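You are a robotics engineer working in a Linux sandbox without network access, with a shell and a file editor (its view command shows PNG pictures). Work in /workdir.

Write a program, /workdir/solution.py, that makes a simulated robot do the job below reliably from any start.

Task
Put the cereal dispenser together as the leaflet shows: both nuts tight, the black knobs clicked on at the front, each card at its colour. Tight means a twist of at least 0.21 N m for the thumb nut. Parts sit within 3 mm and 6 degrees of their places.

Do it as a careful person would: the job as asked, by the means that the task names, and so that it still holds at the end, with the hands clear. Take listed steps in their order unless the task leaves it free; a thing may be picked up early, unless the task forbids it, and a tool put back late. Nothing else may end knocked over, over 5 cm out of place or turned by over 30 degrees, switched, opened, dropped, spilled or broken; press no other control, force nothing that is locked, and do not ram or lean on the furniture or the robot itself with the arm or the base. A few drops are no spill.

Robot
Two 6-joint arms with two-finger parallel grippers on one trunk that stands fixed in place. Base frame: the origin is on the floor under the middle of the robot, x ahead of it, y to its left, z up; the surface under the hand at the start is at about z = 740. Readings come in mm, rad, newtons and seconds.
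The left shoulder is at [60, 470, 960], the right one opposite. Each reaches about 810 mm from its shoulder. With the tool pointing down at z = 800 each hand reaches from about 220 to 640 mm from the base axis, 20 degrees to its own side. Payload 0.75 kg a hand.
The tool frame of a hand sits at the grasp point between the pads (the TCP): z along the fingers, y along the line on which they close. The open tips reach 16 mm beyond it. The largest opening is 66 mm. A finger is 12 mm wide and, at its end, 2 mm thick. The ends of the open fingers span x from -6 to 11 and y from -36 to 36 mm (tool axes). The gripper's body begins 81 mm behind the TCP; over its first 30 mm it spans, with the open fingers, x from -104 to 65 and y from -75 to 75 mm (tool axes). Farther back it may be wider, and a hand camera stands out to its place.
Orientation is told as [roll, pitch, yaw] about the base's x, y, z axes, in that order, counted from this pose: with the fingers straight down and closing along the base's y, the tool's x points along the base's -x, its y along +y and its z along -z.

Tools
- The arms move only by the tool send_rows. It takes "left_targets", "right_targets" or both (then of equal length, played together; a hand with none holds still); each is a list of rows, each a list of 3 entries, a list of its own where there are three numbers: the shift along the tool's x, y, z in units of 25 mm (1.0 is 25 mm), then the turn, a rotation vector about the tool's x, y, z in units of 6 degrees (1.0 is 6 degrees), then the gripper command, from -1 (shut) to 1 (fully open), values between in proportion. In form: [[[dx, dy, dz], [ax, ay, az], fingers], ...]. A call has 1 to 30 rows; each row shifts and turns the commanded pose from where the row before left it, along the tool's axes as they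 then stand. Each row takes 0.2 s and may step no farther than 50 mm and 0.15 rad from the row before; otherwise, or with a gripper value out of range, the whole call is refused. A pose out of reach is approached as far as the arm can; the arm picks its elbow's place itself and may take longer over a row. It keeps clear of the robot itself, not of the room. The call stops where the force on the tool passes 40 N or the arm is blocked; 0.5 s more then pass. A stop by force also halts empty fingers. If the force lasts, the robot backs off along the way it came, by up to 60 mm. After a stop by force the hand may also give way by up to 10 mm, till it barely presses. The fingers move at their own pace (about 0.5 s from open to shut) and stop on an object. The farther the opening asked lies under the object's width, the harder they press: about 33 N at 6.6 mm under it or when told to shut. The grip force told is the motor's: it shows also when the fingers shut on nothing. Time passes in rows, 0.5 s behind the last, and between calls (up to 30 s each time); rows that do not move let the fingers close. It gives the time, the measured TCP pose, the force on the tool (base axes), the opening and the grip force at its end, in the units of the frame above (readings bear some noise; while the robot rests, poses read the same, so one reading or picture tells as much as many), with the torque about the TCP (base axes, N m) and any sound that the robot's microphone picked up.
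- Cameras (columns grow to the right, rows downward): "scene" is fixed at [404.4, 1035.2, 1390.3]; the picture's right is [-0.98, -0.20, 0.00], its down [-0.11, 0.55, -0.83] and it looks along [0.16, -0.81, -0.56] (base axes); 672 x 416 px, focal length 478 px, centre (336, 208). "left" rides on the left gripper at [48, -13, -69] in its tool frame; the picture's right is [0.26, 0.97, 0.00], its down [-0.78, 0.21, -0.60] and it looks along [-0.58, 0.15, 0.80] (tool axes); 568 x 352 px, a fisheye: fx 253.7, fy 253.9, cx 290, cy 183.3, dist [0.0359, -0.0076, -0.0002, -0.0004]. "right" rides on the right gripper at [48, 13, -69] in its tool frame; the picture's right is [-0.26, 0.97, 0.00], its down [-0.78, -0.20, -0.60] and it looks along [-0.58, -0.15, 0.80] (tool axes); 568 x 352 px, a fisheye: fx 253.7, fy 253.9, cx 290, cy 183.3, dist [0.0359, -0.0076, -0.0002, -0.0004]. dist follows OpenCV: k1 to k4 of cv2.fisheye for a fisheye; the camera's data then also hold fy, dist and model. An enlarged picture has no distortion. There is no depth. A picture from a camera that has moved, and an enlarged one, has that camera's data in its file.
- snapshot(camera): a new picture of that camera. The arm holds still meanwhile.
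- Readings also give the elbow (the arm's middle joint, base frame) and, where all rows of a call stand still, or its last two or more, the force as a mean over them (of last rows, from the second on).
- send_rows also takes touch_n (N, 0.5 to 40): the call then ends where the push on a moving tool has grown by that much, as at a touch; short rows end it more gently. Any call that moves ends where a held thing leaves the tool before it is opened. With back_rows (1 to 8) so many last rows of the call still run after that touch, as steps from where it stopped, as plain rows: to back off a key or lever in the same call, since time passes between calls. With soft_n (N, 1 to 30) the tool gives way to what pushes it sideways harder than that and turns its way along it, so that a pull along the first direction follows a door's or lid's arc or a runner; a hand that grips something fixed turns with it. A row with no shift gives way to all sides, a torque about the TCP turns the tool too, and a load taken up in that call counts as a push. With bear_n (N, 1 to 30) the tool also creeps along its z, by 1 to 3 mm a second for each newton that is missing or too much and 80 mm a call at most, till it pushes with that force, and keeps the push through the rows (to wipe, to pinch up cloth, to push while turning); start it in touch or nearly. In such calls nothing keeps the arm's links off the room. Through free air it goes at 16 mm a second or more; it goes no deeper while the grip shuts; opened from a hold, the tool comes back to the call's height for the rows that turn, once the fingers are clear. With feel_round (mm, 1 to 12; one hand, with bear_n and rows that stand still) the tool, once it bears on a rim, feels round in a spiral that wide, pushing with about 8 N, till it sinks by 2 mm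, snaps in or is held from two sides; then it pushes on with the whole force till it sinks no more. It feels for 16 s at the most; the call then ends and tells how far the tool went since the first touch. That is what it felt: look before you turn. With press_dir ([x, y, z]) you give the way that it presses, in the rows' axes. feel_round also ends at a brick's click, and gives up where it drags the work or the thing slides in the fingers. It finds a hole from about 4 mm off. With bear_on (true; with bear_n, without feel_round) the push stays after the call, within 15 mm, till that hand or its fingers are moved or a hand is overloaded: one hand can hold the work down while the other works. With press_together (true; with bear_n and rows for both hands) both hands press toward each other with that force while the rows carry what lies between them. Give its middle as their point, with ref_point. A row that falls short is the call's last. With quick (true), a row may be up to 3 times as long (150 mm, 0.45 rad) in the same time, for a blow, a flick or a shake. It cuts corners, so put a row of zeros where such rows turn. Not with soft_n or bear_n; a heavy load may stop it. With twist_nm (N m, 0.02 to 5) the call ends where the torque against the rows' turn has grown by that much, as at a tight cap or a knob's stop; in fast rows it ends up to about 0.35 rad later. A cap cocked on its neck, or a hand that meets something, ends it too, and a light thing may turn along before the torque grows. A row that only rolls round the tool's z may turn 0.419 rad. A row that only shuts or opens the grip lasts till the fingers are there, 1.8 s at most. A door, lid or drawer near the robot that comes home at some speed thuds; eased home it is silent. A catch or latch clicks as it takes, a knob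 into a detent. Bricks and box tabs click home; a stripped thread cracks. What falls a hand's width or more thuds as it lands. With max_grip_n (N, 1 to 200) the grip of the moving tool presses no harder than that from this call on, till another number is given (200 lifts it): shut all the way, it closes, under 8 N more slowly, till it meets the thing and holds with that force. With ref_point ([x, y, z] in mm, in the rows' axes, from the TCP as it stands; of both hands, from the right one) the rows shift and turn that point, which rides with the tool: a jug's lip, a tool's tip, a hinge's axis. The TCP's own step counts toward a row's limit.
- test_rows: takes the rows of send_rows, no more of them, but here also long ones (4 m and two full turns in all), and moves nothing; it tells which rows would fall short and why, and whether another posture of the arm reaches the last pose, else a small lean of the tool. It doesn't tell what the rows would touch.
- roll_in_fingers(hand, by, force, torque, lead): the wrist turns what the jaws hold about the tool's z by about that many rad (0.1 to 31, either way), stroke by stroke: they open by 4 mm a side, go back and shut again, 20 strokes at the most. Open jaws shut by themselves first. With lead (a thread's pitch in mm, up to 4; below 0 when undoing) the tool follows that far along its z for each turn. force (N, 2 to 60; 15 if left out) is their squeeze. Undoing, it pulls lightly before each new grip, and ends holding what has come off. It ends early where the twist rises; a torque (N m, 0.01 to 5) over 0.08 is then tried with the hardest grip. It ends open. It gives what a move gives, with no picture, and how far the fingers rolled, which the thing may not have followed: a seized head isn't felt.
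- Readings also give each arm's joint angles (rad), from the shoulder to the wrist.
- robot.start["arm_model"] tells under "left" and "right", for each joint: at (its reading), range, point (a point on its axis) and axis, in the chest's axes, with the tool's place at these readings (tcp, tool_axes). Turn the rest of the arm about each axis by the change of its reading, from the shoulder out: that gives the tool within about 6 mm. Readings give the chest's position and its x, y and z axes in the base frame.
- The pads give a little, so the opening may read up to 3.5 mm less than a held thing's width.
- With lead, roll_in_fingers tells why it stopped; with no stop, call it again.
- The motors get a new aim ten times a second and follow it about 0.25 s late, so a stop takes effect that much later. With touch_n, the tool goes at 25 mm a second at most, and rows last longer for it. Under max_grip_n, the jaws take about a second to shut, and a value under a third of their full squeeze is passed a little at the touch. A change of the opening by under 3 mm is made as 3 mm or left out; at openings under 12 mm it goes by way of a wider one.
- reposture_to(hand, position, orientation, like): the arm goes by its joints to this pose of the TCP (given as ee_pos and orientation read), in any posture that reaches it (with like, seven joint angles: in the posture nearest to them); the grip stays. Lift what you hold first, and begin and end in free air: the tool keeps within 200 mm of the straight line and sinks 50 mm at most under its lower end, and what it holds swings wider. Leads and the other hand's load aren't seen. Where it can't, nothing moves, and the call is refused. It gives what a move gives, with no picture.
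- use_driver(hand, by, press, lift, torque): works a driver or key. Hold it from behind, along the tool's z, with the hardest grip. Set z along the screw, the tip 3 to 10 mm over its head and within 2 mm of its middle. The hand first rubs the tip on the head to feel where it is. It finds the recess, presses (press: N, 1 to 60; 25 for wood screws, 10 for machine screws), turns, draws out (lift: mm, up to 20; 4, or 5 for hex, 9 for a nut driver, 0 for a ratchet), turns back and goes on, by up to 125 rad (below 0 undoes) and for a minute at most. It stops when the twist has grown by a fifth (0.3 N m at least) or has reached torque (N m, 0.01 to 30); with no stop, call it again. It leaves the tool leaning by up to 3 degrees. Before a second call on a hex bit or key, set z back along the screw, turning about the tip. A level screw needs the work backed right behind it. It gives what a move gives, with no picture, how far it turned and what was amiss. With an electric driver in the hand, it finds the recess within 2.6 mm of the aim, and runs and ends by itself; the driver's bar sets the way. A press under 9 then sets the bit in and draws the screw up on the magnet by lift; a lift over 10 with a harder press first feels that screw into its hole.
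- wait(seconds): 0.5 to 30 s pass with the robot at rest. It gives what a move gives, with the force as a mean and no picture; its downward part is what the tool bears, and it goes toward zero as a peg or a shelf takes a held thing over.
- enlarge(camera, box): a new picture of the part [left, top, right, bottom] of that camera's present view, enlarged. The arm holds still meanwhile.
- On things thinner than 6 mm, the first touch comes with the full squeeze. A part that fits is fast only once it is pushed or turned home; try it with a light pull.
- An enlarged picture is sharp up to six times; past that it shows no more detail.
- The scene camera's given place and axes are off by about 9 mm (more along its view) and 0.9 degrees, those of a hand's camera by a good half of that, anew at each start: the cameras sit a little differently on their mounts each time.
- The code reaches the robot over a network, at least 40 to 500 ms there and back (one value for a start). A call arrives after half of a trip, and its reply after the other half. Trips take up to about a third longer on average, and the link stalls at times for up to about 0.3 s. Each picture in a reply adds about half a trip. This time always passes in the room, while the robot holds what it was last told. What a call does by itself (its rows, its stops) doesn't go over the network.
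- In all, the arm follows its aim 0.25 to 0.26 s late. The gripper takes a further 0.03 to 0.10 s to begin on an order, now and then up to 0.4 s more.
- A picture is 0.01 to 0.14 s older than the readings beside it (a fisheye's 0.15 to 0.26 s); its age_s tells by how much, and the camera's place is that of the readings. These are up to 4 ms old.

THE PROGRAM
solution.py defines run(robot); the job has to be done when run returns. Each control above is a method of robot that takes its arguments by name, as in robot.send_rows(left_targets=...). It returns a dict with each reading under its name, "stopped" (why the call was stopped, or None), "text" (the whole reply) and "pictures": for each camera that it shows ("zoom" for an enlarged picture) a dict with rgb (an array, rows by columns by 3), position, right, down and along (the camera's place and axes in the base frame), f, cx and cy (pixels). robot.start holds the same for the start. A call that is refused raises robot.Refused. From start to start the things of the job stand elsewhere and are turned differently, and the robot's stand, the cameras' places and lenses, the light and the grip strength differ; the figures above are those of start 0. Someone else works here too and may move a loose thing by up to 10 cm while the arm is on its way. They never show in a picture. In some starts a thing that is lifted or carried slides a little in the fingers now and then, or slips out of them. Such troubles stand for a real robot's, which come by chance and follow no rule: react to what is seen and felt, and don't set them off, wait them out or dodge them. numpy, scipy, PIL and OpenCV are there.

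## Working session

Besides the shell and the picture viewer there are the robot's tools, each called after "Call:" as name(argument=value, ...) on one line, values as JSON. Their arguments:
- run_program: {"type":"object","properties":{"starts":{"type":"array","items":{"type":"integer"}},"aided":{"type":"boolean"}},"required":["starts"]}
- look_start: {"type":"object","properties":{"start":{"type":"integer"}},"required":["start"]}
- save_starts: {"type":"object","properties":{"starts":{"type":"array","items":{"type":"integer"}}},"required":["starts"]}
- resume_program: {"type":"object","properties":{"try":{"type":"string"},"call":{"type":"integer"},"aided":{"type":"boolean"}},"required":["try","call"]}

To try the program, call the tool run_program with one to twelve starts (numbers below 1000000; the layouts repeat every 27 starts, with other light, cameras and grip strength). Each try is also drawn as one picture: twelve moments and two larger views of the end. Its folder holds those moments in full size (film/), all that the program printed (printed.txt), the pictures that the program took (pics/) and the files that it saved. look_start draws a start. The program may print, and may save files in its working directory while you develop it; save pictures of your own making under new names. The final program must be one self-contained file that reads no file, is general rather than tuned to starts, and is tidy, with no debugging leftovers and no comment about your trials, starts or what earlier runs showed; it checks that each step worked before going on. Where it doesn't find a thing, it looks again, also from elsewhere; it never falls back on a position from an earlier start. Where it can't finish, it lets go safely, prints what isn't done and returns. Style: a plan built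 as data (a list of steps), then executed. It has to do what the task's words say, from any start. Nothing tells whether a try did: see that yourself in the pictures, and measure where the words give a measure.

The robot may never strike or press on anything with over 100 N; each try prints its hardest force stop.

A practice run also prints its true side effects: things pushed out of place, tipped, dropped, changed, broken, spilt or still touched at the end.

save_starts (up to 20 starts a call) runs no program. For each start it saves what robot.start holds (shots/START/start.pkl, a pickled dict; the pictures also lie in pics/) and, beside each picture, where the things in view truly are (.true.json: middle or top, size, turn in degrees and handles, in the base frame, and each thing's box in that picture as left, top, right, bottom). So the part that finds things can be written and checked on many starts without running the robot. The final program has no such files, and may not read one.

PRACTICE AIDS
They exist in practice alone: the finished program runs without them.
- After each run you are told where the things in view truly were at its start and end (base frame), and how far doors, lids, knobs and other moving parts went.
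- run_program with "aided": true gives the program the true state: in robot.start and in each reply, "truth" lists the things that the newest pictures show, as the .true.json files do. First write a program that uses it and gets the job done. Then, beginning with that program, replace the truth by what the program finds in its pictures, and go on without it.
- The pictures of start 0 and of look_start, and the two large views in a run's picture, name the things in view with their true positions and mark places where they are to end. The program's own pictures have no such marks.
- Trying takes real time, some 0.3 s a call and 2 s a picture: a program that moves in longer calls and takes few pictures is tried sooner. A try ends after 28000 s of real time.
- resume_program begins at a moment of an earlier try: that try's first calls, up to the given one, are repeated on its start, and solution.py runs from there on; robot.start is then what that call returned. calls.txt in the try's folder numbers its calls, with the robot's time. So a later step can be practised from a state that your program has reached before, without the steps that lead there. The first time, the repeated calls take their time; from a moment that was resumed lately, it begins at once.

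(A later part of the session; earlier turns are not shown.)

```bash
cd /workdir; cat src/a_geometry.py src/b_shapes.py src/c_parts.py
```

```text
import contextlib
import functools
import itertools
import math
from dataclasses import dataclass

import cv2
import numpy as np
from scipy.spatial import ConvexHull
from scipy.spatial.transform import Rotation

cv2.setNumThreads(1)

# ------------------------------------------------------------------------------------------------
# Geometry. Lengths are in mm, angles in rad, poses are 4 x 4 matrices.
# ------------------------------------------------------------------------------------------------

TABLE = 740.0
DEG = math.pi / 180
UP = np.array([0.0, 0.0, 1.0])
norm = np.linalg.norm


def rx(a):
    c, s = math.cos(a), math.sin(a)
    return np.array([[1, 0, 0], [0, c, -s], [0, s, c]])


def ry(a):
    c, s = math.cos(a), math.sin(a)
    return np.array([[c, 0, s], [0, 1, 0], [-s, 0, c]])


def rz(a):
    c, s = math.cos(a), math.sin(a)
    return np.array([[c, -s, 0], [s, c, 0], [0, 0, 1]])


def rot(vector):
    return cv2.Rodrigues(np.asarray(vector, float))[0]


def rotvec(R):
    return Rotation.from_matrix(R).as_rotvec()


def pose(p=(0, 0, 0), R=None):
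    T = np.eye(4)
    T[:3, 3] = p
    if R is not None:
        T[:3, :3] = R
    return T


def inv(T):
    return pose(-T[:3, :3].T @ T[:3, 3], T[:3, :3].T)


def apply(T, points):
    return np.asarray(points, float) @ T[:3, :3].T + T[:3, 3]


def shifted(T, by):
    return pose(by) @ T


def on_table(x, y, yaw):
    return pose((x, y, TABLE), rz(yaw))


def yaw_of(T):
    return math.atan2(T[1, 0] - T[0, 1], T[0, 0] + T[1, 1])


def wrap(a, period=2 * math.pi):
    return (a + period / 2) % period - period / 2


def unit(v):
    return np.asarray(v, float) / (norm(v) + 1e-12)


def angle_between(a, b):
    return math.acos(min(1.0, max(-1.0, float(unit(a) @ unit(b)))))


def skew(v):
    return np.array([[0, -v[2], v[1]], [v[2], 0, -v[0]], [-v[1], v[0], 0]])


def motion(twist, pivot):
    """The rigid motion that turns by twist[3:] about the pivot and shifts by twist[:3]."""
    R = rot(twist[3:])
    return pose(pivot - R @ pivot + twist[:3], R)


def twist_of(D, pivot):
    return np.r_[apply(D, pivot) - pivot, rotvec(D[:3, :3])]


def carry(T, pivot):
    """The matrix that takes a small twist in the axes of T to one about the pivot."""
    R = T[:3, :3]
    return np.block([[R, skew(T[:3, 3] - pivot) @ R], [np.zeros((3, 3)), R]])


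def spread(T, shift, turn, pivot):
    """Covariance about the pivot for standard deviations (mm, degrees) given in the axes of T."""
    A = carry(T, pivot) * np.r_[np.broadcast_to(shift, 3), np.broadcast_to(turn, 3) * DEG]
    return A @ A.T


def blend(A, B, share):
    D = inv(A) @ B
    return A @ pose(D[:3, 3] * share, rot(rotvec(D[:3, :3]) * share))


def apart(A, B):
    return norm(A[:3, 3] - B[:3, 3]), norm(rotvec(A[:3, :3].T @ B[:3, :3]))


def gap(a, b):
    """How far two convex polygons are apart, at least; negative if they overlap."""
    sides = np.vstack([a - np.roll(a, 1, 0), b - np.roll(b, 1, 0)])
    normals = sides[:, ::-1] * [1, -1] / norm(sides, axis=1, keepdims=True)
    p, q = a @ normals.T, b @ normals.T
    return float(np.maximum(p.min(0) - q.max(0), q.min(0) - p.max(0)).max())
# ------------------------------------------------------------------------------------------------
# Shapes: the edges that a camera sees, and convex solids for hiding and for clearance.
# ------------------------------------------------------------------------------------------------


def rect(hx, hy, z, x=0.0, y=0.0):
    return np.array([[x + hx, y + hy, z], [x - hx, y + hy, z], [x - hx, y - hy, z], [x + hx, y - hy, z]], float)


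def circle(centre, r, axis=UP, n=24):
    u = unit(np.cross(axis, [0.0, 1.0, 0.0] if abs(axis[1]) < 0.9 else [1.0, 0.0, 0.0]))
    v = np.cross(axis, u)
    a = np.arange(n)[:, None] * 2 * math.pi / n
    return np.asarray(centre, float) + r * (np.cos(a) * u + np.sin(a) * v)


class Shape:
    def __init__(self, clear=False):
        self.clear = clear
        self.edges, self.rods, self.hulls = [], [], []
        self.outline = []       # the level edges that it is searched by
        self.marks = []         # the edges that tell which way round it stands

    def line(self, a, b):
        self.edges.append((a, b))

    def loop(self, points, outline=False):
        sides = list(zip(points, np.roll(points, -1, 0)))
        self.edges += sides
        if outline:
            self.outline += sides

    def ring(self, centre, r, axis=UP, outline=False):
        self.loop(circle(centre, r * 1.006, axis), outline)

    def solid(self, *point_sets):
        self.hulls.append(np.vstack(point_sets))

    def block(self, x0, x1, y0, y1, z0, z1):
        self.solid(list(itertools.product((x0, x1), (y0, y1), (z0, z1))))

    def sides(self, low, high):
        self.edges += list(zip(low, high))

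    def rod(self, a, b, r):
        a, b = np.array(a, float), np.array(b, float)
        self.rods.append((a, b, r))
        self.solid(circle(a, r, unit(b - a), 10), circle(b, r, unit(b - a), 10))

    def frame(self, hx, hy, holes, z0, z1, y=0.0):
        """A plate with a row of holes (x, half length, y, half width) through it."""
        ends = [-hx] + [e for h in holes for e in (h[0] - h[1], h[0] + h[1])] + [hx]
        for x0, x1 in zip(ends[::2], ends[1::2]):
            self.block(x0, x1, y - hy, y + hy, z0, z1)
        self.block(-hx, hx, y - hy, holes[0][2] - holes[0][3], z0, z1)
        self.block(-hx, hx, holes[0][2] + holes[0][3], y + hy, z0, z1)

    def segments(self, eye):
        """All edges as (n, 2, 3), with the outlines of the rods as seen from the eye."""
        found = list(self.edges)
        for a, b, r in self.rods:
            axis = unit(b - a)
            out = eye - a - axis * ((eye - a) @ axis)
            c = min(0.999, r / (norm(out) + 1e-9))
            for s in (-1, 1):
                offset = r * (c * unit(out) + s * math.sqrt(1 - c * c) * np.cross(axis, unit(out)))
                found.append((a + offset, b + offset))
        return np.array(found, float).reshape(-1, 2, 3)

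    def planes(self):
        """(solids, faces, 4): a point is inside a solid where all of n . x + d are negative."""
        faces = [np.unique(ConvexHull(h).equations.round(4), axis=0) for h in self.hulls]
        most = max(len(f) for f in faces)
        return np.array([np.vstack([f] + [f[:1]] * (most - len(f))) for f in faces], np.float32)

    def bounds(self):
        corners = np.vstack(self.hulls or self.edges)
        return corners.min(0), corners.max(0)

    def middle(self):
        return sum(self.bounds) / 2

    def radius(self):
        return norm(self.bounds[1] - self.middle)

    def hides(self, eye, points, margin):
        """Which points lie behind or in a solid that is grown by the margin."""
        planes = self.planes
        rays = points - eye
        length = norm(rays, axis=1)
        along = np.clip(rays @ (self.middle - eye) / length ** 2, 0, 1)
        near = norm(eye + rays * along[:, None] - self.middle, axis=1) < self.radius + abs(margin)
        hidden = np.zeros(len(points), bool)
        if near.any():
            start = (planes[..., :3] @ eye + planes[..., 3] - margin).astype(np.float32)[..., None]
            rate = planes[..., :3] @ rays[near].T.astype(np.float32) + np.float32(1e-9)
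            cross = -start / rate
            enter = np.where(rate < 0, cross, 0).max(1)
            leave = np.where(rate > 0, cross, 1).min(1)
            hidden[near] = ((enter < leave) & (enter < 1) & (leave > 0)).any(0)
        return hidden

    def distance(self, points):
        """A lower bound of each point's distance from the solids, negative inside."""
        planes = self.planes
        return (planes[..., :3] @ points.T.astype(np.float32) + planes[..., 3:]).max(1).min(0)

    @functools.lru_cache(None)
    def skin(self, spacing):
        """Points spread over the faces of the solids."""
        points = []
        for hull in self.hulls:
            for corners in hull[ConvexHull(hull).simplices]:
                n = math.ceil(norm(corners - np.roll(corners, 1, 0), axis=1).max() / spacing)
                points.append([(i, j, n - i - j) for i in range(n + 1) for j in range(n + 1 - i)] @ corners / n)
        points = np.vstack(points)
        return np.vstack(self.hulls + [points[np.unique((points / spacing).round(), axis=0, return_index=True)[1]]])

    def marks_alone(self):
        alone = Shape()
        alone.edges, alone.hulls = self.marks, self.hulls
        return alone
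# ------------------------------------------------------------------------------------------------
# The kit. Each part's frame lies under its middle as it rests on the table; -y is its front.
# ------------------------------------------------------------------------------------------------

STATION, POST, AXIS = 58.0, 125.2, 20.0     # the stand's two stations and posts, and their y
POST_TOP, STUD_TOP, SLOT = 105.0, 132.8, -54.0
BRIDGE_TOP = POST_TOP + 12
CHUTE_FOOT = BRIDGE_TOP - 24
PADDLES = 9.35      # the y of the paddles' middle on their wheel
FORWARD = np.array([0.0, 1.0, 0.0])


def stand_shape():
    s = Shape()
    s.loop(rect(143, 64.9, 0))
    s.loop(rect(143, 17.3, 19.8, 0, -47.6))
    s.line((-143, 64.9, 13.8), (143, 64.9, 13.8))
    s.loop(rect(101.4, 29.2, 13.8, 0, AXIS), True)
    s.loop(rect(101.4, 29.2, 6.6, 0, AXIS))
    s.outline += list(zip(rect(143, 65, 13), np.roll(rect(143, 65, 13), -1, 0)))
    s.block(-143, 143, -64.9, 64.9, 0, 6.6)
    s.frame(143, 64.9, [(0, 101.4, AXIS, 29.2)], 0, 13.8)
    s.block(-143, 143, -64.9, -30.3, 0, 19.8)
    for k in (-1, 1):
        s.line((k * 143, -30.3, 13.8), (k * 143, 64.9, 13.8))
        s.line((k * 143, 64.9, 0), (k * 143, 64.9, 13.8))
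        s.line((k * 143, -64.9, 0), (k * 143, -64.9, 19.8))
        s.loop(rect(28.6, 2.3, 19.8, k * STATION, SLOT))
        s.loop(np.array([(k * STATION + x * 28.2, -65.3, z) for x, z in ((-1, 5.4), (1, 5.4), (1, 16.3), (-1, 16.3))]))
        for r, low, high, top in ((8.9, 13.8, POST_TOP, 8.9), (3.7, POST_TOP, STUD_TOP, 3.0)):
            s.rod((k * POST, AXIS, low), (k * POST, AXIS, high), r)
            s.ring((k * POST, AXIS, high), top)
        s.ring((k * POST, AXIS, 13.8), 8.9)
    return s


def pan_shape():
    s = Shape()
    s.loop(rect(99.5, 27.6, 17.7), True)
    s.loop(rect(99.7, 28, 1.8))
    s.loop(rect(97.2, 24.8, 3.3))
    s.frame(99.8, 28, [(0, 98.5, 0, 26.5)], 0.5, 17.4)
    return s


def bridge_shape():
    s = Shape()
    for half, x in (((141, 29.5), 0), ((23, 23), -STATION), ((23, 23), STATION)):
        low, high = rect(*half, 0.3, x), rect(*half, 11.7, x)
        s.loop(high, True)
        s.loop(low)
        s.sides(low, high)
    for k in (-1, 1):
        s.ring((k * POST, 0, 11.7), 4.3)
    s.frame(141, 29.5, [(k * STATION, 23, 0, 23) for k in (-1, 1)], 0.3, 11.7)
    return s


def box_shape(hx, hy, height):
    s = Shape()
    low, high = rect(hx, hy, 0), rect(hx, hy, height)
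    s.loop(high, True)
    s.loop(low)
    s.sides(low, high)
    s.solid(low, high)
    return s


def full_rack_shape():
    s = box_shape(40, 42, 16)
    for k in (-1, 1):
        low, high = rect(28, 2, 16, 0, k * 24), rect(28, 2, 47, 0, k * 24)
        s.loop(high, True)
        s.loop(low)
        s.sides(low, high)
        s.solid(low, high)
    return s


def nut_shape():
    s = Shape()
    for r, low, high in ((8.3, 0, 5), (14.2, 5, 15)):
        s.rod((0, 0, low), (0, 0, high), r)
        s.ring((0, 0, low), r)
    s.ring((0, 0, 15), 14.2, outline=True)
    s.ring((0, 0, 15), 4.1, outline=True)
    return s


def chute_shape():
    s = Shape()
    for k in (-1, 1):
        for r in (29, 26):
            top = [((k * r, -r, 84), (k * r, r, 84))] + [((m * 5.5, k * r, 84), (m * r, k * r, 84)) for m in (-1, 1)]
            slot = [((m * 5.5, k * r, 84), (m * 5.5, k * r, 50)) for m in (-1, 1)]
            slot.append(((-5.5, k * r, 50), (5.5, k * r, 50)))
            s.edges += top + slot
            s.outline += top
            s.marks += slot + [((k * r, -4, 84), (k * r, 4, 84))]
        s.block(k * 26, k * 29, -29, 29, 24, 84)
        s.block(-29, 29, k * 26, k * 29, 24, 50)
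        for m in (-1, 1):
            s.block(m * 5.5, m * 29, k * 26, k * 29, 24, 84)
            s.line((m * 5.5, k * 26, 84), (m * 5.5, k * 29, 84))
    s.loop(rect(28.8, 28.8, 24))
    s.loop(rect(29, 29, 27.8))
    s.loop(rect(20.2, 20.2, 0))
    s.sides(rect(29, 29, 24), rect(29, 29, 84))
    s.solid(rect(20.2, 20.2, 0), rect(22.5, 22.5, 12), rect(22.5, 22.5, 24))
    s.block(-29, 29, -29, 29, 24, 28)
    return s


def wheel_shape():
    s = Shape()
    for a, b in ((-40.5, -14.5), (33.2, 40.5)):
        s.rod((0, a, 20), (0, b, 20), 5)
    for y in (-40.5, 40.5):
        s.ring((0, y, 20), 4.6, FORWARD)
    for k in range(6):
        T = pose((0, 0, 20), ry(k * math.pi / 3))
        faces = [apply(T, [(5, -14.5, t), (22.4, -14.5, t), (22.4, 33.2, t), (5, 33.2, t)]) for t in (-1.3, 1.3)]
        for face in faces:
            s.sides(face[:-1], face[1:])
        s.solid(*faces, apply(T, [(0, -14.5, 0), (0, 33.2, 0)]))
    for k in (-1, 1):
        corners = [(k * 5, -14.5, 20), (k * 22.4, -14.5, 20), (k * 22.4, 33.2, 20), (k * 5, 33.2, 20)]
        s.outline += list(zip(corners, corners[1:]))
        s.outline += [((k * 5, -40, 20), (k * 5, -14.5, 20)), ((k * 11.2, -14.5, 39), (k * 11.2, 33.2, 39))]
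        s.marks += [((k * 4.8, -40, 21.5), (k * 4.8, -24, 21.5)), ((k * 3.5, -40.5, 23.5), (0, -40.5, 24.8))]
    return s


def knob_shape():
    s = Shape()
    s.rod((0, 0, 0), (0, 0, 20.5), 16.2)
    s.ring((0, 0, 20.5), 16.2, outline=True)
    s.ring((0, 0, 0), 16.2)
    s.ring((0, 0, 22), 14.9)
    return s


def hopper_shape():
    s = Shape(clear=True)
    for half, z, outline in ((48, 98, True), (45, 98, True), (32.4, 0, True), (26.3, 10, True), (29.3, 10, False)):
        s.loop(rect(half, half, z), outline)
    s.sides(rect(47.2, 47.2, 45), rect(47.2, 47.2, 98))
    s.sides(rect(29.2, 29.2, 11.3), rect(47.2, 47.2, 45))
    s.sides(rect(31.6, 31.6, 0), rect(31.6, 31.6, 11.3))
    s.frame(48, 48, [(0, 45, 0, 45)], 45, 98)
    s.solid(rect(32.4, 32.4, 0), rect(32.4, 32.4, 12), rect(48, 48, 45))
    return s


def lid_shape():
    s = Shape()
    s.loop(rect(50, 50, 10.9), True)
    s.loop(rect(50, 50, 7.7))
    s.loop(rect(43.5, 43.5, 0))
    s.block(-50, 50, -50, 50, 7.7, 10.9)
    s.block(-43.5, 43.5, -43.5, 43.5, 0, 7.7)
    for r, low, high in ((7.9, 10.9, 18.7), (11.8, 18.7, 31.6)):
        s.rod((0, 0, low), (0, 0, high), r)
        s.ring((0, 0, low), r)
    s.ring((0, 0, 31.6), 11.8, outline=True)
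    return s


def leaflet_shape():
    s = Shape()
    low, high = np.array([(-210.4, 0, 2), (210.4, 0, 2)]), np.array([(-210.4, 157, 253), (210.4, 157, 253)])
    s.loop(np.vstack([low, high[::-1]]))
    s.outline += [tuple(low), tuple(high)]
    steps = [low + (high - low) * k / 6 for k in range(7)]
    for a, b in zip(steps, steps[1:]):
        s.solid(a, b, a * [1, 1, 0], b * [1, 1, 0])
    return s


@dataclass(eq=False)
class Kind:
    name: str
    shape: Shape
    period: float       # the turn about its upright after which it looks the same; 0 if it is round
    count: int
    plain: float = 1.0  # how plainly its edges show

    def variants(self, T):
        """The poses that the thing can't be told apart in."""
        turns = round(2 * math.pi / self.period) if self.period else 1
        return [T @ pose(R=rz(k * self.period)) for k in range(turns)]

    def footprint(self, T):
        (x0, y0, _), (x1, y1, _) = self.shape.bounds
        corners = circle((0, 0, 0), x1, n=8) if not self.period else [(x0, y0, 0), (x1, y0, 0), (x1, y1, 0), (x0, y1, 0)]
        return apply(T, corners)[:, :2]


STAND = Kind("stand", stand_shape(), 2 * math.pi, 1)
BRIDGE = Kind("bridge", bridge_shape(), math.pi, 1)
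PAN = Kind("pan", pan_shape(), math.pi, 1)
FULL_RACK = Kind("rack", full_rack_shape(), math.pi, 1)
RACK = Kind("rack", box_shape(40, 42, 16), math.pi, 1)
CARD = Kind("card", box_shape(27.9, 1.85, 42), 2 * math.pi, 2)
NUT = Kind("nut", nut_shape(), 0, 2)
CHUTE = Kind("chute", chute_shape(), math.pi, 2)
WHEEL = Kind("wheel", wheel_shape(), 2 * math.pi, 2)
KNOB = Kind("knob", knob_shape(), 0, 2)
HOPPER = Kind("hopper", hopper_shape(), math.pi / 2, 2, 0.65)
LID = Kind("lid", lid_shape(), math.pi / 2, 2)
LEAFLET = Kind("leaflet", leaflet_shape(), 2 * math.pi, 1)
KIT = STAND, BRIDGE, PAN, LID, CHUTE, FULL_RACK, WHEEL, HOPPER, KNOB, NUT
```

```bash
cd /workdir; cat src/d_vision.py src/e_arm.py
```

```text
# ------------------------------------------------------------------------------------------------
# Vision: find shapes on the table, and fit their edges to pictures.
# ------------------------------------------------------------------------------------------------


class View:
    """A picture with its camera's pose T. Blinds are (shape, pose in the camera's frame)."""

    def __init__(self, picture, camera=None):
        self.picture, self.camera, self.blinds = picture, camera, []
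        self.q = self.stray = None
        self.rgb = np.ascontiguousarray(picture["rgb"])
        self.height, self.width = self.rgb.shape[:2]
        u, _, v = np.linalg.svd(np.array([picture[k] for k in ("right", "down", "along")]).T)
        self.told = pose(picture["position"], u @ v)
        self.T = self.told if camera is None else camera.T
        self.f, self.fisheye = float(picture["f"]), picture.get("model") == "fisheye"
        self.levels = {}

    def tones(self, level=0):
        """The picture on a scale that lifts dark tones, smoothed for steps of 2 ** level pixels."""
        if level not in self.levels:
            if level == 0:
                self.levels[0] = cv2.GaussianBlur(np.log(self.rgb.astype(np.float32) + 22), (0, 0), 0.7)
            else:
                self.levels[level] = cv2.GaussianBlur(self.tones(), (0, 0), 0.5 * 2 ** level)
        return self.levels[level]

    def project(self, points):
        c = (np.asarray(points, float) - self.T[:3, 3]) @ self.T[:3, :3]
        p = self.picture
        if self.fisheye:
            r = np.hypot(c[..., 0], c[..., 1]) + 1e-9
            t = np.arctan2(r, c[..., 2])
            k = p["dist"]
            s = t * (1 + t * t * (k[0] + t * t * (k[1] + t * t * (k[2] + t * t * k[3])))) / r
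            s = np.where(t < 1.06, s, 1e3)
            return np.stack([p["f"] * s * c[..., 0] + p["cx"], p["fy"] * s * c[..., 1] + p["cy"]], -1) - PIXEL
        z = np.maximum(c[..., 2], 1e-3)
        return np.stack([self.f * c[..., 0] / z + p["cx"], self.f * c[..., 1] / z + p["cy"]], -1)

    def inside(self, uv, border=3):
        return ((uv[..., 0] > border) & (uv[..., 0] < self.width - 1 - border)
                & (uv[..., 1] > border) & (uv[..., 1] < self.height - 1 - border))

    def sees(self, points, own=(), others=()):
        """Which points are in the picture and not hidden by these (shape, pose) pairs."""
        seen = self.inside(self.project(points))
        blinds = [(shape, self.T @ T, 1.5) for shape, T in self.blinds]
        for shape, T, margin in [(*o, -0.35) for o in own] + blinds + [(*o, 0.8) for o in others]:
            if seen.any() and not shape.clear:
                back = inv(T)
                seen[seen] = ~shape.hides(apply(back, self.T[:3, 3]), apply(back, points[seen]), margin)
        return seen

    def read(self, image, uv):
        flat = np.clip(uv, -1e4, 1e4).reshape(-1, uv.shape[-2], 2).astype(np.float32)
        got = cv2.remap(image, flat, None, cv2.INTER_LINEAR, borderMode=cv2.BORDER_REPLICATE)
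        return got.reshape(uv.shape[:-1] + image.shape[2:])

    def colour(self, points, own, others):
        """The median colour at those of a body's points that can be seen, or None."""
        points = points[self.sees(points, [own], others)]
        return np.median(self.read(self.rgb, self.project(points)), 0) if len(points) > 2 else None

    def edge_points(self, bodies, others, most):
        """Points spread evenly over the visible edges, with the edges' directions."""
        eye = self.T[:3, 3]
        ends = np.concatenate([apply(T, shape.segments(apply(inv(T), eye))) for shape, T in bodies])
        steps = np.linspace(0, 1, 9)[None, :, None]
        fine = ends[:, :1] + (ends[:, 1:] - ends[:, :1]) * steps
        uv = self.project(fine)
        pixels = np.minimum(norm(np.diff(uv, axis=1), axis=2), 300)
        pixels *= self.inside(uv[:, 1:], -60) | self.inside(uv[:, :-1], -60)
        total = np.cumsum(pixels.ravel())
        if total[-1] < 30:
            return np.zeros((0, 3)), np.zeros((0, 3))
        marks = np.arange(1.5, total[-1], max(3.0, total[-1] / most))
        piece = np.searchsorted(total, marks)
        share = 1 - (total[piece] - marks) / pixels.ravel()[piece]
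        edge = piece // 8
        way = ends[edge, 1] - ends[edge, 0]
        points = ends[edge, 0] + way * ((piece % 8 + share) / 8)[:, None]
        seen = self.sees(points, bodies, others)
        return points[seen], (way / norm(way, axis=1, keepdims=True))[seen]

    def gauge(self, points, ways, pivot):
        """Pixels, edge normals, and how far each point moves along its normal with a twist."""
        uv = self.project(points)
        slope = np.stack([self.project(points + 0.05 * e) - uv for e in np.eye(3)], 2) / 0.05
        tangent = np.einsum("nij,nj->ni", slope, ways)
        tangent /= norm(tangent, axis=1, keepdims=True) + 1e-9
        normal = tangent[:, ::-1] * [1, -1]
        pull = np.clip(np.einsum("ni,nij->nj", normal, slope), -60, 60)
        return uv, normal, np.c_[pull, np.cross(points - pivot, pull)]

    def crossings(self, uv, normal, reach, level, keep=5):
        """The strongest picture edges along each normal: their offsets (pixels) and strengths."""
        step = 2 ** level
        k = np.arange(-reach - 2, reach + 3) * step
        tangent = normal[:, ::-1] * [-1, 1]
        line = uv[:, None] + k[None, :, None] * normal[:, None]
        rows = [self.read(self.tones(level), line + s * step * tangent[:, None]) for s in (-2, -1, 0, 1, 2)]
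        mean = sum(rows) / 5
        across = norm(mean[:, 2:] - mean[:, :-2], axis=2)
        lengthwise = norm(rows[4] + rows[3] - rows[1] - rows[0], axis=2)[:, 1:-1] / 3
        a, b, c = across[:, :-2], across[:, 1:-1], across[:, 2:]
        backdrop = cv2.blur(across, (11, 1))[:, 1:-1]
        power = np.maximum(0, np.minimum(b - 1.6 * lengthwise[:, 1:-1], 2 * (b - 0.8 * backdrop)) - 0.004)
        strength = power / (power + 0.03) * ((b > a) & (b >= c) & self.inside(line[:, 2:-2], 1))
        offset = k[2:-2] + step * np.clip((a - c) / (2 * (a - 2 * b + c) - 1e-9), -0.5, 0.5)
        best = np.argsort(-strength, axis=1)[:, :keep]
        return np.take_along_axis(offset, best, 1), np.take_along_axis(strength, best, 1)


PIXEL = 0.5


@dataclass
class Fit:
    move: np.ndarray        # the rigid motion that lays the bodies onto the pictures
    info: np.ndarray        # what the pictures alone tell about a twist about the pivot
    twist: np.ndarray       # the twist that the pictures alone ask for, times info
    match: float            # mean strength of the picture edges right under the model's edges
    count: int              # how many edge points were looked at
    firm: float = 0.0       # the match of those edges that fix the worst matched direction


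def fit(views, bodies, pivot, cov, others=(), most=700, starts=24):
    """Move the bodies (shape, pose) as one, within the covariance, onto the pictures' edges."""
    rng = np.random.default_rng(1)
    values, vectors = np.linalg.eigh(cov)
    root = vectors * np.sqrt(np.maximum(values, 1e-12))
    z = np.zeros(6)
    scale = 1.0
    for stage in range(4):
        move = motion(root @ z, pivot)
        placed = [(shape, move @ T) for shape, T in bodies]
        parts = []
        for view in views:
            points, ways = view.edge_points(placed, others, most if stage else most * 2 // 3)
            if len(points) < 6:
                continue
            uv, normal, J = view.gauge(points, ways, apply(move, pivot))
            doubt = scale * float(np.percentile(norm(J @ root, axis=1), 70))
            wanted = 2.8 * doubt + 3 if stage < 2 else 5
            level = int(np.clip(math.ceil(math.log2(wanted / 30)), 0, 3))
            offset, strength = view.crossings(uv, normal, int(min(40, wanted / 2 ** level + 2)), level)
            blur = np.hypot(0.8 * 2 ** level, 0.22 * norm(J[:, :3], axis=1))
            parts.append((J, offset, strength, blur, np.full(len(J), doubt)))
        if not parts:
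            return Fit(np.eye(4), np.zeros((6, 6)), np.zeros(6), 0.0, 0)
        J, offset, strength, blur, doubt = (np.concatenate(p) for p in zip(*parts))
        G = J @ root
        share = min(0.25, 60 / len(J))

        def assign(steps, width):
            miss = (offset - (steps @ G.T)[..., None]).astype(np.float32)
            return miss, strength * np.exp(-0.5 * (miss / width[:, None].astype(np.float32)) ** 2)

        def worth(steps, width):
            return share * assign(steps, width)[1].max(2).sum(1) - 0.25 * ((steps + z) ** 2).sum(1)

        steps = np.zeros((1, 6))
        widths = [1.6 * blur, blur, blur, blur]
        if stage < 2:
            wide = np.maximum(0.3 * doubt, 1.5 * blur)
            trials = rng.normal(size=(12 * starts, 6)) * scale * rng.uniform(0.4, 1.3, (12 * starts, 1))
            steps = np.vstack([steps, trials[np.argsort(-worth(trials, wide))[:starts >> stage]]])
            widths = [wide ** (1 - t) * blur ** t for t in (0, 0, 0.2, 0.4, 0.6, 0.8, 1, 1)]
        for width in widths:
            miss, near = assign(steps, width)
            near = near ** 2
            total = near.sum(2)
            pull = (near * miss).sum(2) / (total + 1e-9)
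            weight = share * total / (total + 0.05) / width ** 2
            H = np.einsum("mn,ni,nj->mij", weight, G, G, optimize=True) + np.eye(6)
            steps = steps + 1.3 * np.linalg.solve(H, ((weight * pull) @ G - steps - z)[..., None])[..., 0]
        best = steps[np.argmax(worth(steps, blur))]
        z = z + best
        scale *= 0.35
    info = (J.T * weight[0]) @ J
    twist = root @ z
    under = assign(best[None], blur)[1].max(2)[0]
    shares = np.square(J[:, :3] / (norm(J[:, :3], axis=1, keepdims=True) + 1e-9) @ bodies[0][1][:3, :3]).T
    firm = ((shares @ under + 4 * under.mean()) / (shares.sum(1) + 4)).min()
    return Fit(motion(twist, pivot), info, info @ twist + np.linalg.pinv(root.T) @ z, float(under.mean()), len(J), float(firm))


class Floor:
    """The edges that some views show on level planes over a window (x0, x1, y0, y1) of the table."""

    def __init__(self, views, window, cell=2.0, others=()):
        self.views, self.cell, self.others, self.fields = views, cell, others, {}
        self.xs, self.ys = np.arange(window[0], window[1], cell), np.arange(window[2], window[3], cell)

    def field(self, z):
        """Edge strength times the cosine and sine of twice the direction, z over the table."""
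        if z in self.fields:
            return self.fields[z]
        size = len(self.xs), len(self.ys)
        xs, ys = (v[0] + self.cell * (1.5 + 4 * np.arange(-(-len(v) // 4))) for v in (self.xs, self.ys))
        grid = np.stack([*np.meshgrid(xs, ys), np.full((len(ys), len(xs)), TABLE + z)], -1)
        total, weights = np.zeros((size[1], size[0], 2), np.float32), np.full(size[::-1], 0.25, np.float32)

        def fine(coarse):
            return cv2.resize(coarse.astype(np.float32), None, fx=4, fy=4)[:size[1], :size[0]]

        for view in self.views:
            seen = view.sees(grid.reshape(-1, 3), others=self.others).reshape(grid.shape[:2])
            seen = cv2.erode(seen.astype(np.uint8), np.ones((3, 3), np.uint8))
            if seen.sum() < 4:
                continue
            rays = grid - view.T[:3, 3]
            pixels = self.cell * view.f * np.abs(rays[..., 2]) ** 0.5 / norm(rays, axis=2) ** 1.5
            level = int(np.clip(round(math.log2(np.median(pixels[seen > 0]))), 0, 2))
            image = view.read(view.tones(level), fine(view.project(grid)))
            gx, gy = cv2.Sobel(image, cv2.CV_32F, 1, 0, scale=0.25), cv2.Sobel(image, cv2.CV_32F, 0, 1, scale=0.25)
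            a, b = (cv2.transform(m, np.ones((1, 3), np.float32)) for m in (gx * gx - gy * gy, 2 * gx * gy))
            square = cv2.magnitude(a, b) + 1e-9
            power = np.maximum(0, np.sqrt(square) - 0.9 * cv2.blur(np.sqrt(square), (7, 7)) - 0.002)
            weight = fine(seen * np.minimum(1, pixels) ** 2)
            total += cv2.merge([a, b]) * (weight * power / (power + 0.02) / square)[..., None]
            weights += weight
        self.fields[z] = cv2.split(cv2.GaussianBlur(total / weights[..., None], (0, 0), 0.9))
        return self.fields[z]

    def search(self, kind, count):
        """The likeliest upright poses of such a thing on the table, best first, with their scores."""
        ends = np.array(kind.shape.outline, float)
        reach = norm(ends[..., :2], axis=2).max()
        pad = int(reach / self.cell) + 2
        length = norm(ends[:, 1] - ends[:, 0], axis=1)
        marks = (np.arange(72) + 0.5) * length.sum() / 72
        edge = np.searchsorted(np.cumsum(length), marks)
        way = (ends[edge, 1] - ends[edge, 0]) / length[edge, None]
        points = ends[edge, 1] - way * (np.cumsum(length)[edge] - marks)[:, None]
        heights = 3 * (points[:, 2] / 3).round()
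        fields = {z: [np.pad(part, pad) for part in self.field(z)] for z in np.unique(heights)}
        rows, columns = len(self.ys), len(self.xs)
        best, best_yaw = np.full((rows, columns), -1e9, np.float32), np.zeros((rows, columns), np.float32)
        first, span = (-110 * DEG, 40 * DEG) if kind is LEAFLET else (0, kind.period)
        turns = max(1, math.ceil(span * reach / (2.6 * self.cell)))
        for yaw in first + np.arange(turns) * span / turns:
            total = np.zeros((rows, columns), np.float32)
            cells = np.rint(points @ rz(yaw).T / self.cell).astype(int) + pad
            phase = 2 * (np.arctan2(way[:, 1], way[:, 0]) + yaw) + math.pi
            for (i, j, _), z, a in zip(cells, heights, phase):
                for part, factor in zip(fields[z], (math.cos(a), math.sin(a))):
                    cv2.scaleAdd(part[j:j + rows, i:i + columns], factor, total, total)
            best_yaw[total > best] = yaw
            best = np.maximum(best, total)
        found = []
        for _ in range(count):
            j, i = np.unravel_index(np.argmax(best), best.shape)
            found.append((float(best[j, i]) / len(points), on_table(self.xs[i], self.ys[j], float(best_yaw[j, i]))))
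            cv2.circle(best, (int(i), int(j)), int(np.clip(0.4 * reach, 16, 60) / self.cell), -1e9, -1)
        return found
# ------------------------------------------------------------------------------------------------
# One arm: its kinematics with calibrated errors, its hand's shape, and moves that allow for friction.
# ------------------------------------------------------------------------------------------------

DOWN = np.diag([-1.0, 1.0, -1.0])
UPPER_ARM, FOREARM, WRIST = np.array([59.55, 0.0, 300.0]), 300.0, 199.7
LOWEST = np.array([-2.0, -1.6, 0.5, -2.95, 0.22, -2.95])
HIGHEST = np.array([2.0, 1.17, 2.95, 2.95, 2.13, 2.95])
WIDE = 66.0
# Standard deviations of an arm's errors: the joints' zeros, the shoulder's pose, the tool's pose, and
# what the joints stray beyond that from one posture to the next.
STRAY = np.array([0.7, 1.0, 1.0, 2.0, 2.0, 2.0]) * 1e-3
SCATTER = np.array([0.9, 0.0, 4.5, 1.5, 2.5, 1.5]) * 1e-3     # of the joints about their aims
SHOULDER = np.eye(6)[1]
ARM_DOUBT = np.r_[np.array([1, 1, 1, 3.5, 3.5, 3.5]) * DEG, [2.0] * 3, [0.3 * DEG] * 3,
                  [1.0] * 3, [0.25 * DEG] * 3, STRAY]


def aimed(yaw, tilt=0.0):
    """The tool's axes: fingers down, then leaning by tilt in the direction yaw, camera trailing."""
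    return rz(yaw) @ ry(-tilt) @ DOWN


def finger_point(side, width, x, z, out=0.0):
    return np.array([x, side * (width / 2 + 0.3 + 0.0962 * (16 - z) + out), z])


def finger_edges(width):
    """The straight edges of both fingers that the hand's camera sees, in the tool's frame."""
    s = Shape(clear=True)
    for k in (-1, 1):
        at = functools.partial(finger_point, k, width)
        s.line(at(7.5, 16, 1.4), at(18.3, -39.6, 20.5))
        s.line(at(7.5, 16), at(18.3, -39.6))
        s.sides([at(7.5, 16), at(-2.5, 16), at(1.15, -2), at(1.15, -2)],
                [at(-2.5, 16), at(-27.3, -53.6), at(-17.1, -53.6), at(9.8, -45.6)])
    return s


@functools.lru_cache(None)
def jaws_shape(width):
    """The solids of the fingers, in the tool's frame."""
    s = Shape()
    for k in (-1, 1):
        tip, waist, root = (16, -2.5, 7.5, 1.6), (-40, -22.5, 18.4, 21), (-81, -30, 24, 22)
        for rings in ((tip, waist), (waist, (-50, -26, 27, 22), root)):
            s.solid([finger_point(k, width, x, z, out) for z, *xs, thick in rings for x in xs for out in (0, thick)])
    return s


@functools.lru_cache(None)
def palm_shape(sign):
    """The solids of the hand's body and its cameras, in the tool's frame."""
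    s = Shape()
    s.block(-25, 25, -78, 78, -112, -81)
    s.block(-32, 32, -32, 32, -225, -112)
    s.block(-104, -30, -24, 24, -150, -81)
    s.block(34, 66, 13 * sign - 17, 13 * sign + 17, -125, -64)
    return s


def link_shapes():
    column, upper, fore = Shape(), Shape(), Shape()
    column.block(-75, 75, -75, 75, -130, 45)
    upper.block(-35, 35, -55, 55, 0, 330)
    upper.block(-35, 95, -55, 55, 265, 335)
    fore.block(-32, 32, -50, 50, -30, 200)
    fore.block(-30, 30, -42, 42, 200, 325)
    return column, upper, fore


LINKS = link_shapes()


class Frame:
    """A pose that is given in its parent's frame, and that pictures correct."""
    size = 6

    def __init__(self):
        self.parent, self.local = None, np.eye(4)

    @property
    def T(self):
        return self.local if self.parent is None else self.parent.T @ self.local

    def slopes(self, pivot):
        return carry(self.T, pivot)

    def nudge(self, by):
        self.local = self.local @ motion(by, np.zeros(3))


class Arm(Frame):
    size = len(ARM_DOUBT)

    def __init__(self, robot, side):
        super().__init__()
        self.robot, self.side = robot, side
        self.sign = 1 if side == "right" else -1
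        self.shoulder = np.array([60.0, -470.0 * self.sign, 960.0])
        self.errors = np.zeros(self.size)
        self.nudge(0.0)
        self.camera, self.held, self.lost = Frame(), None, False
        self.read(robot.start)
        self.opening, self.looked_from = min(WIDE, self.width), self.q
        self.command, self.aim, self.goal = self.reading, self.q, self.q
        self.way, self.edges = np.zeros(6), np.zeros((2, 6))

    @property
    def T(self):
        return self.tool(self.q)

    def nudge(self, by):
        self.errors = self.errors + by
        self.zeros = self.errors[:6] + self.errors[18:]
        self.base, self.tip = motion(self.errors[6:12], self.shoulder), motion(self.errors[12:18], np.zeros(3))

    def read(self, reply):
        roll, pitch, yaw = reply[f"{self.side}_orientation"]
        self.reading = pose(reply[f"{self.side}_ee_pos"], rz(yaw) @ ry(pitch) @ rx(roll) @ DOWN)
        coarse = np.delete(np.array(reply[f"{self.side}_joint angles"], float), 2)
        T, points, axes = self.links(coarse)
        J = np.cross(axes, T[:3, 3] - np.array(points))
        self.q = coarse + J @ np.linalg.solve(J.T @ J + 170 ** 2 * np.eye(3), (self.reading - T)[:3, 3])
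        self.width = reply[f"{self.side}_gripper_width"]
        self.squeeze = reply[f"{self.side}_grasp_force"]
        self.force = np.array(reply[f"{self.side}_ft_force"])
        self.reply = reply
        return reply

    def lose_aim(self):
        """After a call that set the commanded pose by itself, go on from where it is likely to be."""
        self.way, self.edges, self.lost = np.zeros(6), np.zeros((2, 6)), True
        self.aim = self.q + self.lead(self.q, self.way)
        self.command = self.links(self.aim)[0]

    def links(self, q):
        """The frames at the shoulder, elbow, wrist and tool, and the six axes, without errors."""
        turn = rz(self.sign * q[0])
        elbow = self.shoulder + turn @ ry(q[1]) @ UPPER_ARM
        fore = turn @ ry(q[1] + q[2])
        wrist = elbow + fore[:, 2] * FOREARM
        rolled = fore @ rz(self.sign * q[3])
        R = rolled @ ry(q[4]) @ rz(self.sign * q[5])
        axes = [self.sign * UP, turn[:, 1], turn[:, 1], self.sign * fore[:, 2], rolled[:, 1], self.sign * R[:, 2]]
        return pose(wrist + R[:, 2] * WRIST, R), [self.shoulder, self.shoulder, elbow, wrist, wrist, wrist], axes

    def tool(self, q):
        """Where the tool truly is at these joint readings."""
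        return self.base @ self.links(q + self.zeros)[0] @ self.tip

    def bodies(self, q, width):
        """The solids of the jaws, the palm and the links, as (shape, pose)."""
        q = q + self.zeros
        T, points, _ = self.links(q)
        turn = rz(self.sign * q[0])
        poses = pose(points[0], turn), pose(points[0], turn @ ry(q[1])), pose(points[2], turn @ ry(q[1] + q[2]))
        T = self.base @ T @ self.tip
        return [(jaws_shape(2 * round(width / 2)), T), (palm_shape(self.sign), T), *zip(LINKS, poses)]

    def slopes(self, pivot):
        """How the tool moves about the pivot with each of the errors; the first six are the joints."""
        T, points, axes = self.links(self.q + self.zeros)
        joints = np.vstack([np.cross(axes, pivot - np.array(points)).T, np.array(axes).T])
        return np.hstack([joints, carry(pose(self.shoulder), pivot), carry(T, pivot), joints])

    def solve(self, T):
        """The joint readings at which the tool truly is at T, or None."""
        T = inv(self.base) @ T @ inv(self.tip)
        x, y, z = T[:3, 3] - T[:3, 2] * WRIST - self.shoulder
        upper, crook = norm(UPPER_ARM), math.atan2(UPPER_ARM[0], UPPER_ARM[2])
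        c = (x * x + y * y + z * z - upper ** 2 - FOREARM ** 2) / (2 * upper * FOREARM)
        if abs(c) >= 1:
            return None
        bend, turn = math.acos(c), math.atan2(y, x)
        lean = math.atan2(math.hypot(x, y), z) - math.atan2(FOREARM * math.sin(bend), upper + FOREARM * c)
        M = (rz(turn) @ ry(lean + bend)).T @ T[:3, :3]
        q = np.array([self.sign * turn, lean - crook, bend + crook, self.sign * math.atan2(M[1, 2], M[0, 2]),
                      math.acos(min(1, max(-1, M[2, 2]))), self.sign * math.atan2(M[2, 1], -M[2, 0])])
        q -= self.zeros
        return q if np.all(q >= LOWEST) and np.all(q <= HIGHEST) else None

    def line(self, q, T, step=12.0):
        """Joint readings along the straight line from the tool's pose at q to T, or None."""
        start = self.tool(q)
        length, turn = apart(start, T)
        count = max(1, math.ceil(max(length, 120 * turn) / step))
        path = [q] + [self.solve(blend(start, T, k / count)) for k in range(1, count + 1)]
        if any(p is None for p in path) or np.abs(np.diff(path, axis=0)).max() > 0.6:
            return None
        return path[1:]

    def lead(self, q, way):
        """How far each joint's command has to lead it while it moves that way."""
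        out = norm((self.links(q)[1][3] - self.shoulder)[:2])
        band = np.array([0.003, 0.004 + 3.4e-5 * out, 0.009, 0.004, 0.005, 0.003])
        learnt = np.where(way > 0, self.edges[1], np.where(way < 0, self.edges[0], self.edges.mean(0)))
        return np.array([0, -5.3e-5 * out, -0.004, 0, 0, 0]) + way * band + learnt

    def rows(self, aims, opening):
        """Rows that take the commanded pose through these joint aims."""
        rows = []
        for aim in aims:
            start, end = self.command, self.links(aim)[0]
            length, turn = apart(start, end)
            count = max(1, math.ceil(max(length / 49, turn / 0.148)))
            for k in range(1, count + 1):
                T = blend(start, end, k / count)
                D = inv(self.command) @ T
                rows.append([list(D[:3, 3] / 25), list(rotvec(D[:3, :3]) / (6 * DEG)), opening / 33 - 1])
                self.command = T
        self.aim, self.opening = aims[-1], opening
        return rows

    def send(self, rows, **options):
        for first in range(0, len(rows), 30):
            reply = self.read(self.robot.send_rows(**{f"{self.side}_targets": rows[first:first + 30]}, **options))
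            if reply["stopped"]:
                self.lose_aim()
                return reply["stopped"]
        return None

    def paced(self, path, speed):
        """The path in rows of 0.2 s at this speed (mm/s), with a gentle start and end."""
        fine = np.vstack([np.linspace(a, b, 2 + int(np.abs(b - a).max() / 0.05))[1:] for a, b in zip(path, path[1:])])
        fine = np.vstack([path[:1], fine])
        poses = [self.links(q)[0] for q in fine]
        steps = [max(length, 330 * turn) + 1e-9 for length, turn in map(apart, poses, poses[1:])]
        along = np.r_[0, np.cumsum(np.maximum(steps, 220 * np.abs(np.diff(fine, axis=0)).max(1)))]
        marks, left, step = [], along[-1], min(3.0, speed / 5)
        while left > 0:
            marks.append(left)
            left -= min(step, max(12.0, left / 2))
            step = min(2.2 * step, speed / 5)
        return [np.array([np.interp(m, along, joint) for joint in fine.T]) for m in marks[::-1]]

    def follow(self, path, speed=220.0, opening=None, learn=True, start=None, **options):
        """Move through these joint readings. Tells why the robot stopped short, or None."""
        start = last = self.q if start is None else start
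        self.goal, aims = path[-1], []
        for q in self.paced(np.array([start, *path]), speed):
            moves = np.abs(q - last) > 0.0009
            self.way = np.where(moves, np.sign(q - last), self.way)
            last = np.where(moves, q, last)
            aims.append(q + self.lead(q, self.way))
        stopped = self.send(self.rows(aims + aims[-1:] * 2, self.opening if opening is None else opening), **options)
        if learn and not stopped:
            miss = np.clip(path[-1] - self.q, -0.02, 0.02)
            far = np.abs(self.q - start).max() > 0.12
            for row, way in enumerate((-1, 1)):
                self.edges[row] += miss * np.where(self.way == way, 0.5, 0.45 if far else 0.2)
        return stopped

    def settle(self, T, tolerance=1.0, point=(0, 0, 16), tries=5):
        """Correct the last move till the point (tool axes) is where it would be with the tool at T."""
        q = self.solve(T)
        for left in range(tries, -1, -1):
            now = self.T
            miss = apply(now, point) - apply(T, point)
            miss = max(norm(miss[:2]), abs(miss[2]) / 2.5, 60 * apart(now, T)[1])
            if miss < tolerance or not left or q is None or self.follow([q], 60):
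                return miss

    def jog(self, steps, learn=True):
        """Turn some joints by these steps in one row, while friction holds the others."""
        self.goal, self.way = self.q + steps, np.sign(steps)
        stopped = self.send(self.rows([self.goal + self.lead(self.goal, self.way)] * 3, self.opening))
        if learn and not stopped:
            self.edges += np.clip(self.goal - self.q, -0.01, 0.01) * np.where(self.way == [[1], [-1]], 0.15, 0.35)
        return stopped

    def lower(self, by, learn=False):
        """Lower the hand by its shoulder joint alone, which keeps it on a known arc."""
        return self.jog(SHOULDER * by / norm((self.T[:3, 3] - self.shoulder)[:2]), learn)

    def poise(self, T, point, radius, tolerance=0.45, tries=6):
        """Trim the joints till lowering by a few mm would take the point (tool axes) to where it is at T."""
        weights = np.array([1, 1, 1, 30, 30, radius])
        choices = [np.array(c) for c in itertools.product((0, 1), (1,), *[(0, 1)] * 4)]
        for left in range(tries, -1, -1):
            pivot = apply(self.T, point)
            J, miss = weights[:, None] * self.slopes(pivot)[:, :6], weights * twist_of(T @ inv(self.T), pivot)
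            options = [np.linalg.lstsq(J * c, miss, rcond=1e-9)[0] * c for c in choices]
            misses = norm(options @ J.T - miss, axis=1)
            steps = options[np.argmin(np.hypot(misses, 0.4 * norm(choices * SCATTER * norm(J[:2], axis=0), axis=1)))]
            steps = options[0] if misses[0] < tolerance or not left else steps
            height = -steps[1] * J[2, 1]
            steps[1] = 0 if 2 < height < 8 else (height - 4.5) / -J[2, 1]
            note("poise", round(misses[0], 2), round(height, 1), (1000 * steps).round(), level=2)  #dbg
            if not left or not steps.any() or self.jog(steps):
                return misses[0]

    def roll(self, by, step, **options):
        """Turn the tool about its own z, in rows of at most this step."""
        count = math.ceil(abs(by) / step + 1e-6)
        self.command, self.aim = self.command @ pose(R=rz(by)), self.aim + [0, 0, 0, 0, 0, self.sign * by]
        return self.send([[[0, 0, 0], [0, 0, by / count / (6 * DEG)], self.opening / 33 - 1]] * count, **options)

    def grip(self, opening, **options):
        self.send(self.rows([self.aim], opening), **options)
        return self.width

    def rest(self, seconds=0.5):
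        return self.read(self.robot.wait(seconds=seconds))

    def restate(self):
        """Tell the robot anew where the hand, free in the air, is to be, so that the command is known."""
        self.lose_aim()
        angles = list(Rotation.from_matrix(self.command[:3, :3] @ DOWN).as_euler("xyz"))
        self.read(self.robot.reposture_to(hand=self.side, position=list(self.command[:3, 3]), orientation=angles,
                                          like=list(np.insert(self.q, 2, 0.0))))
        self.lost = False
```

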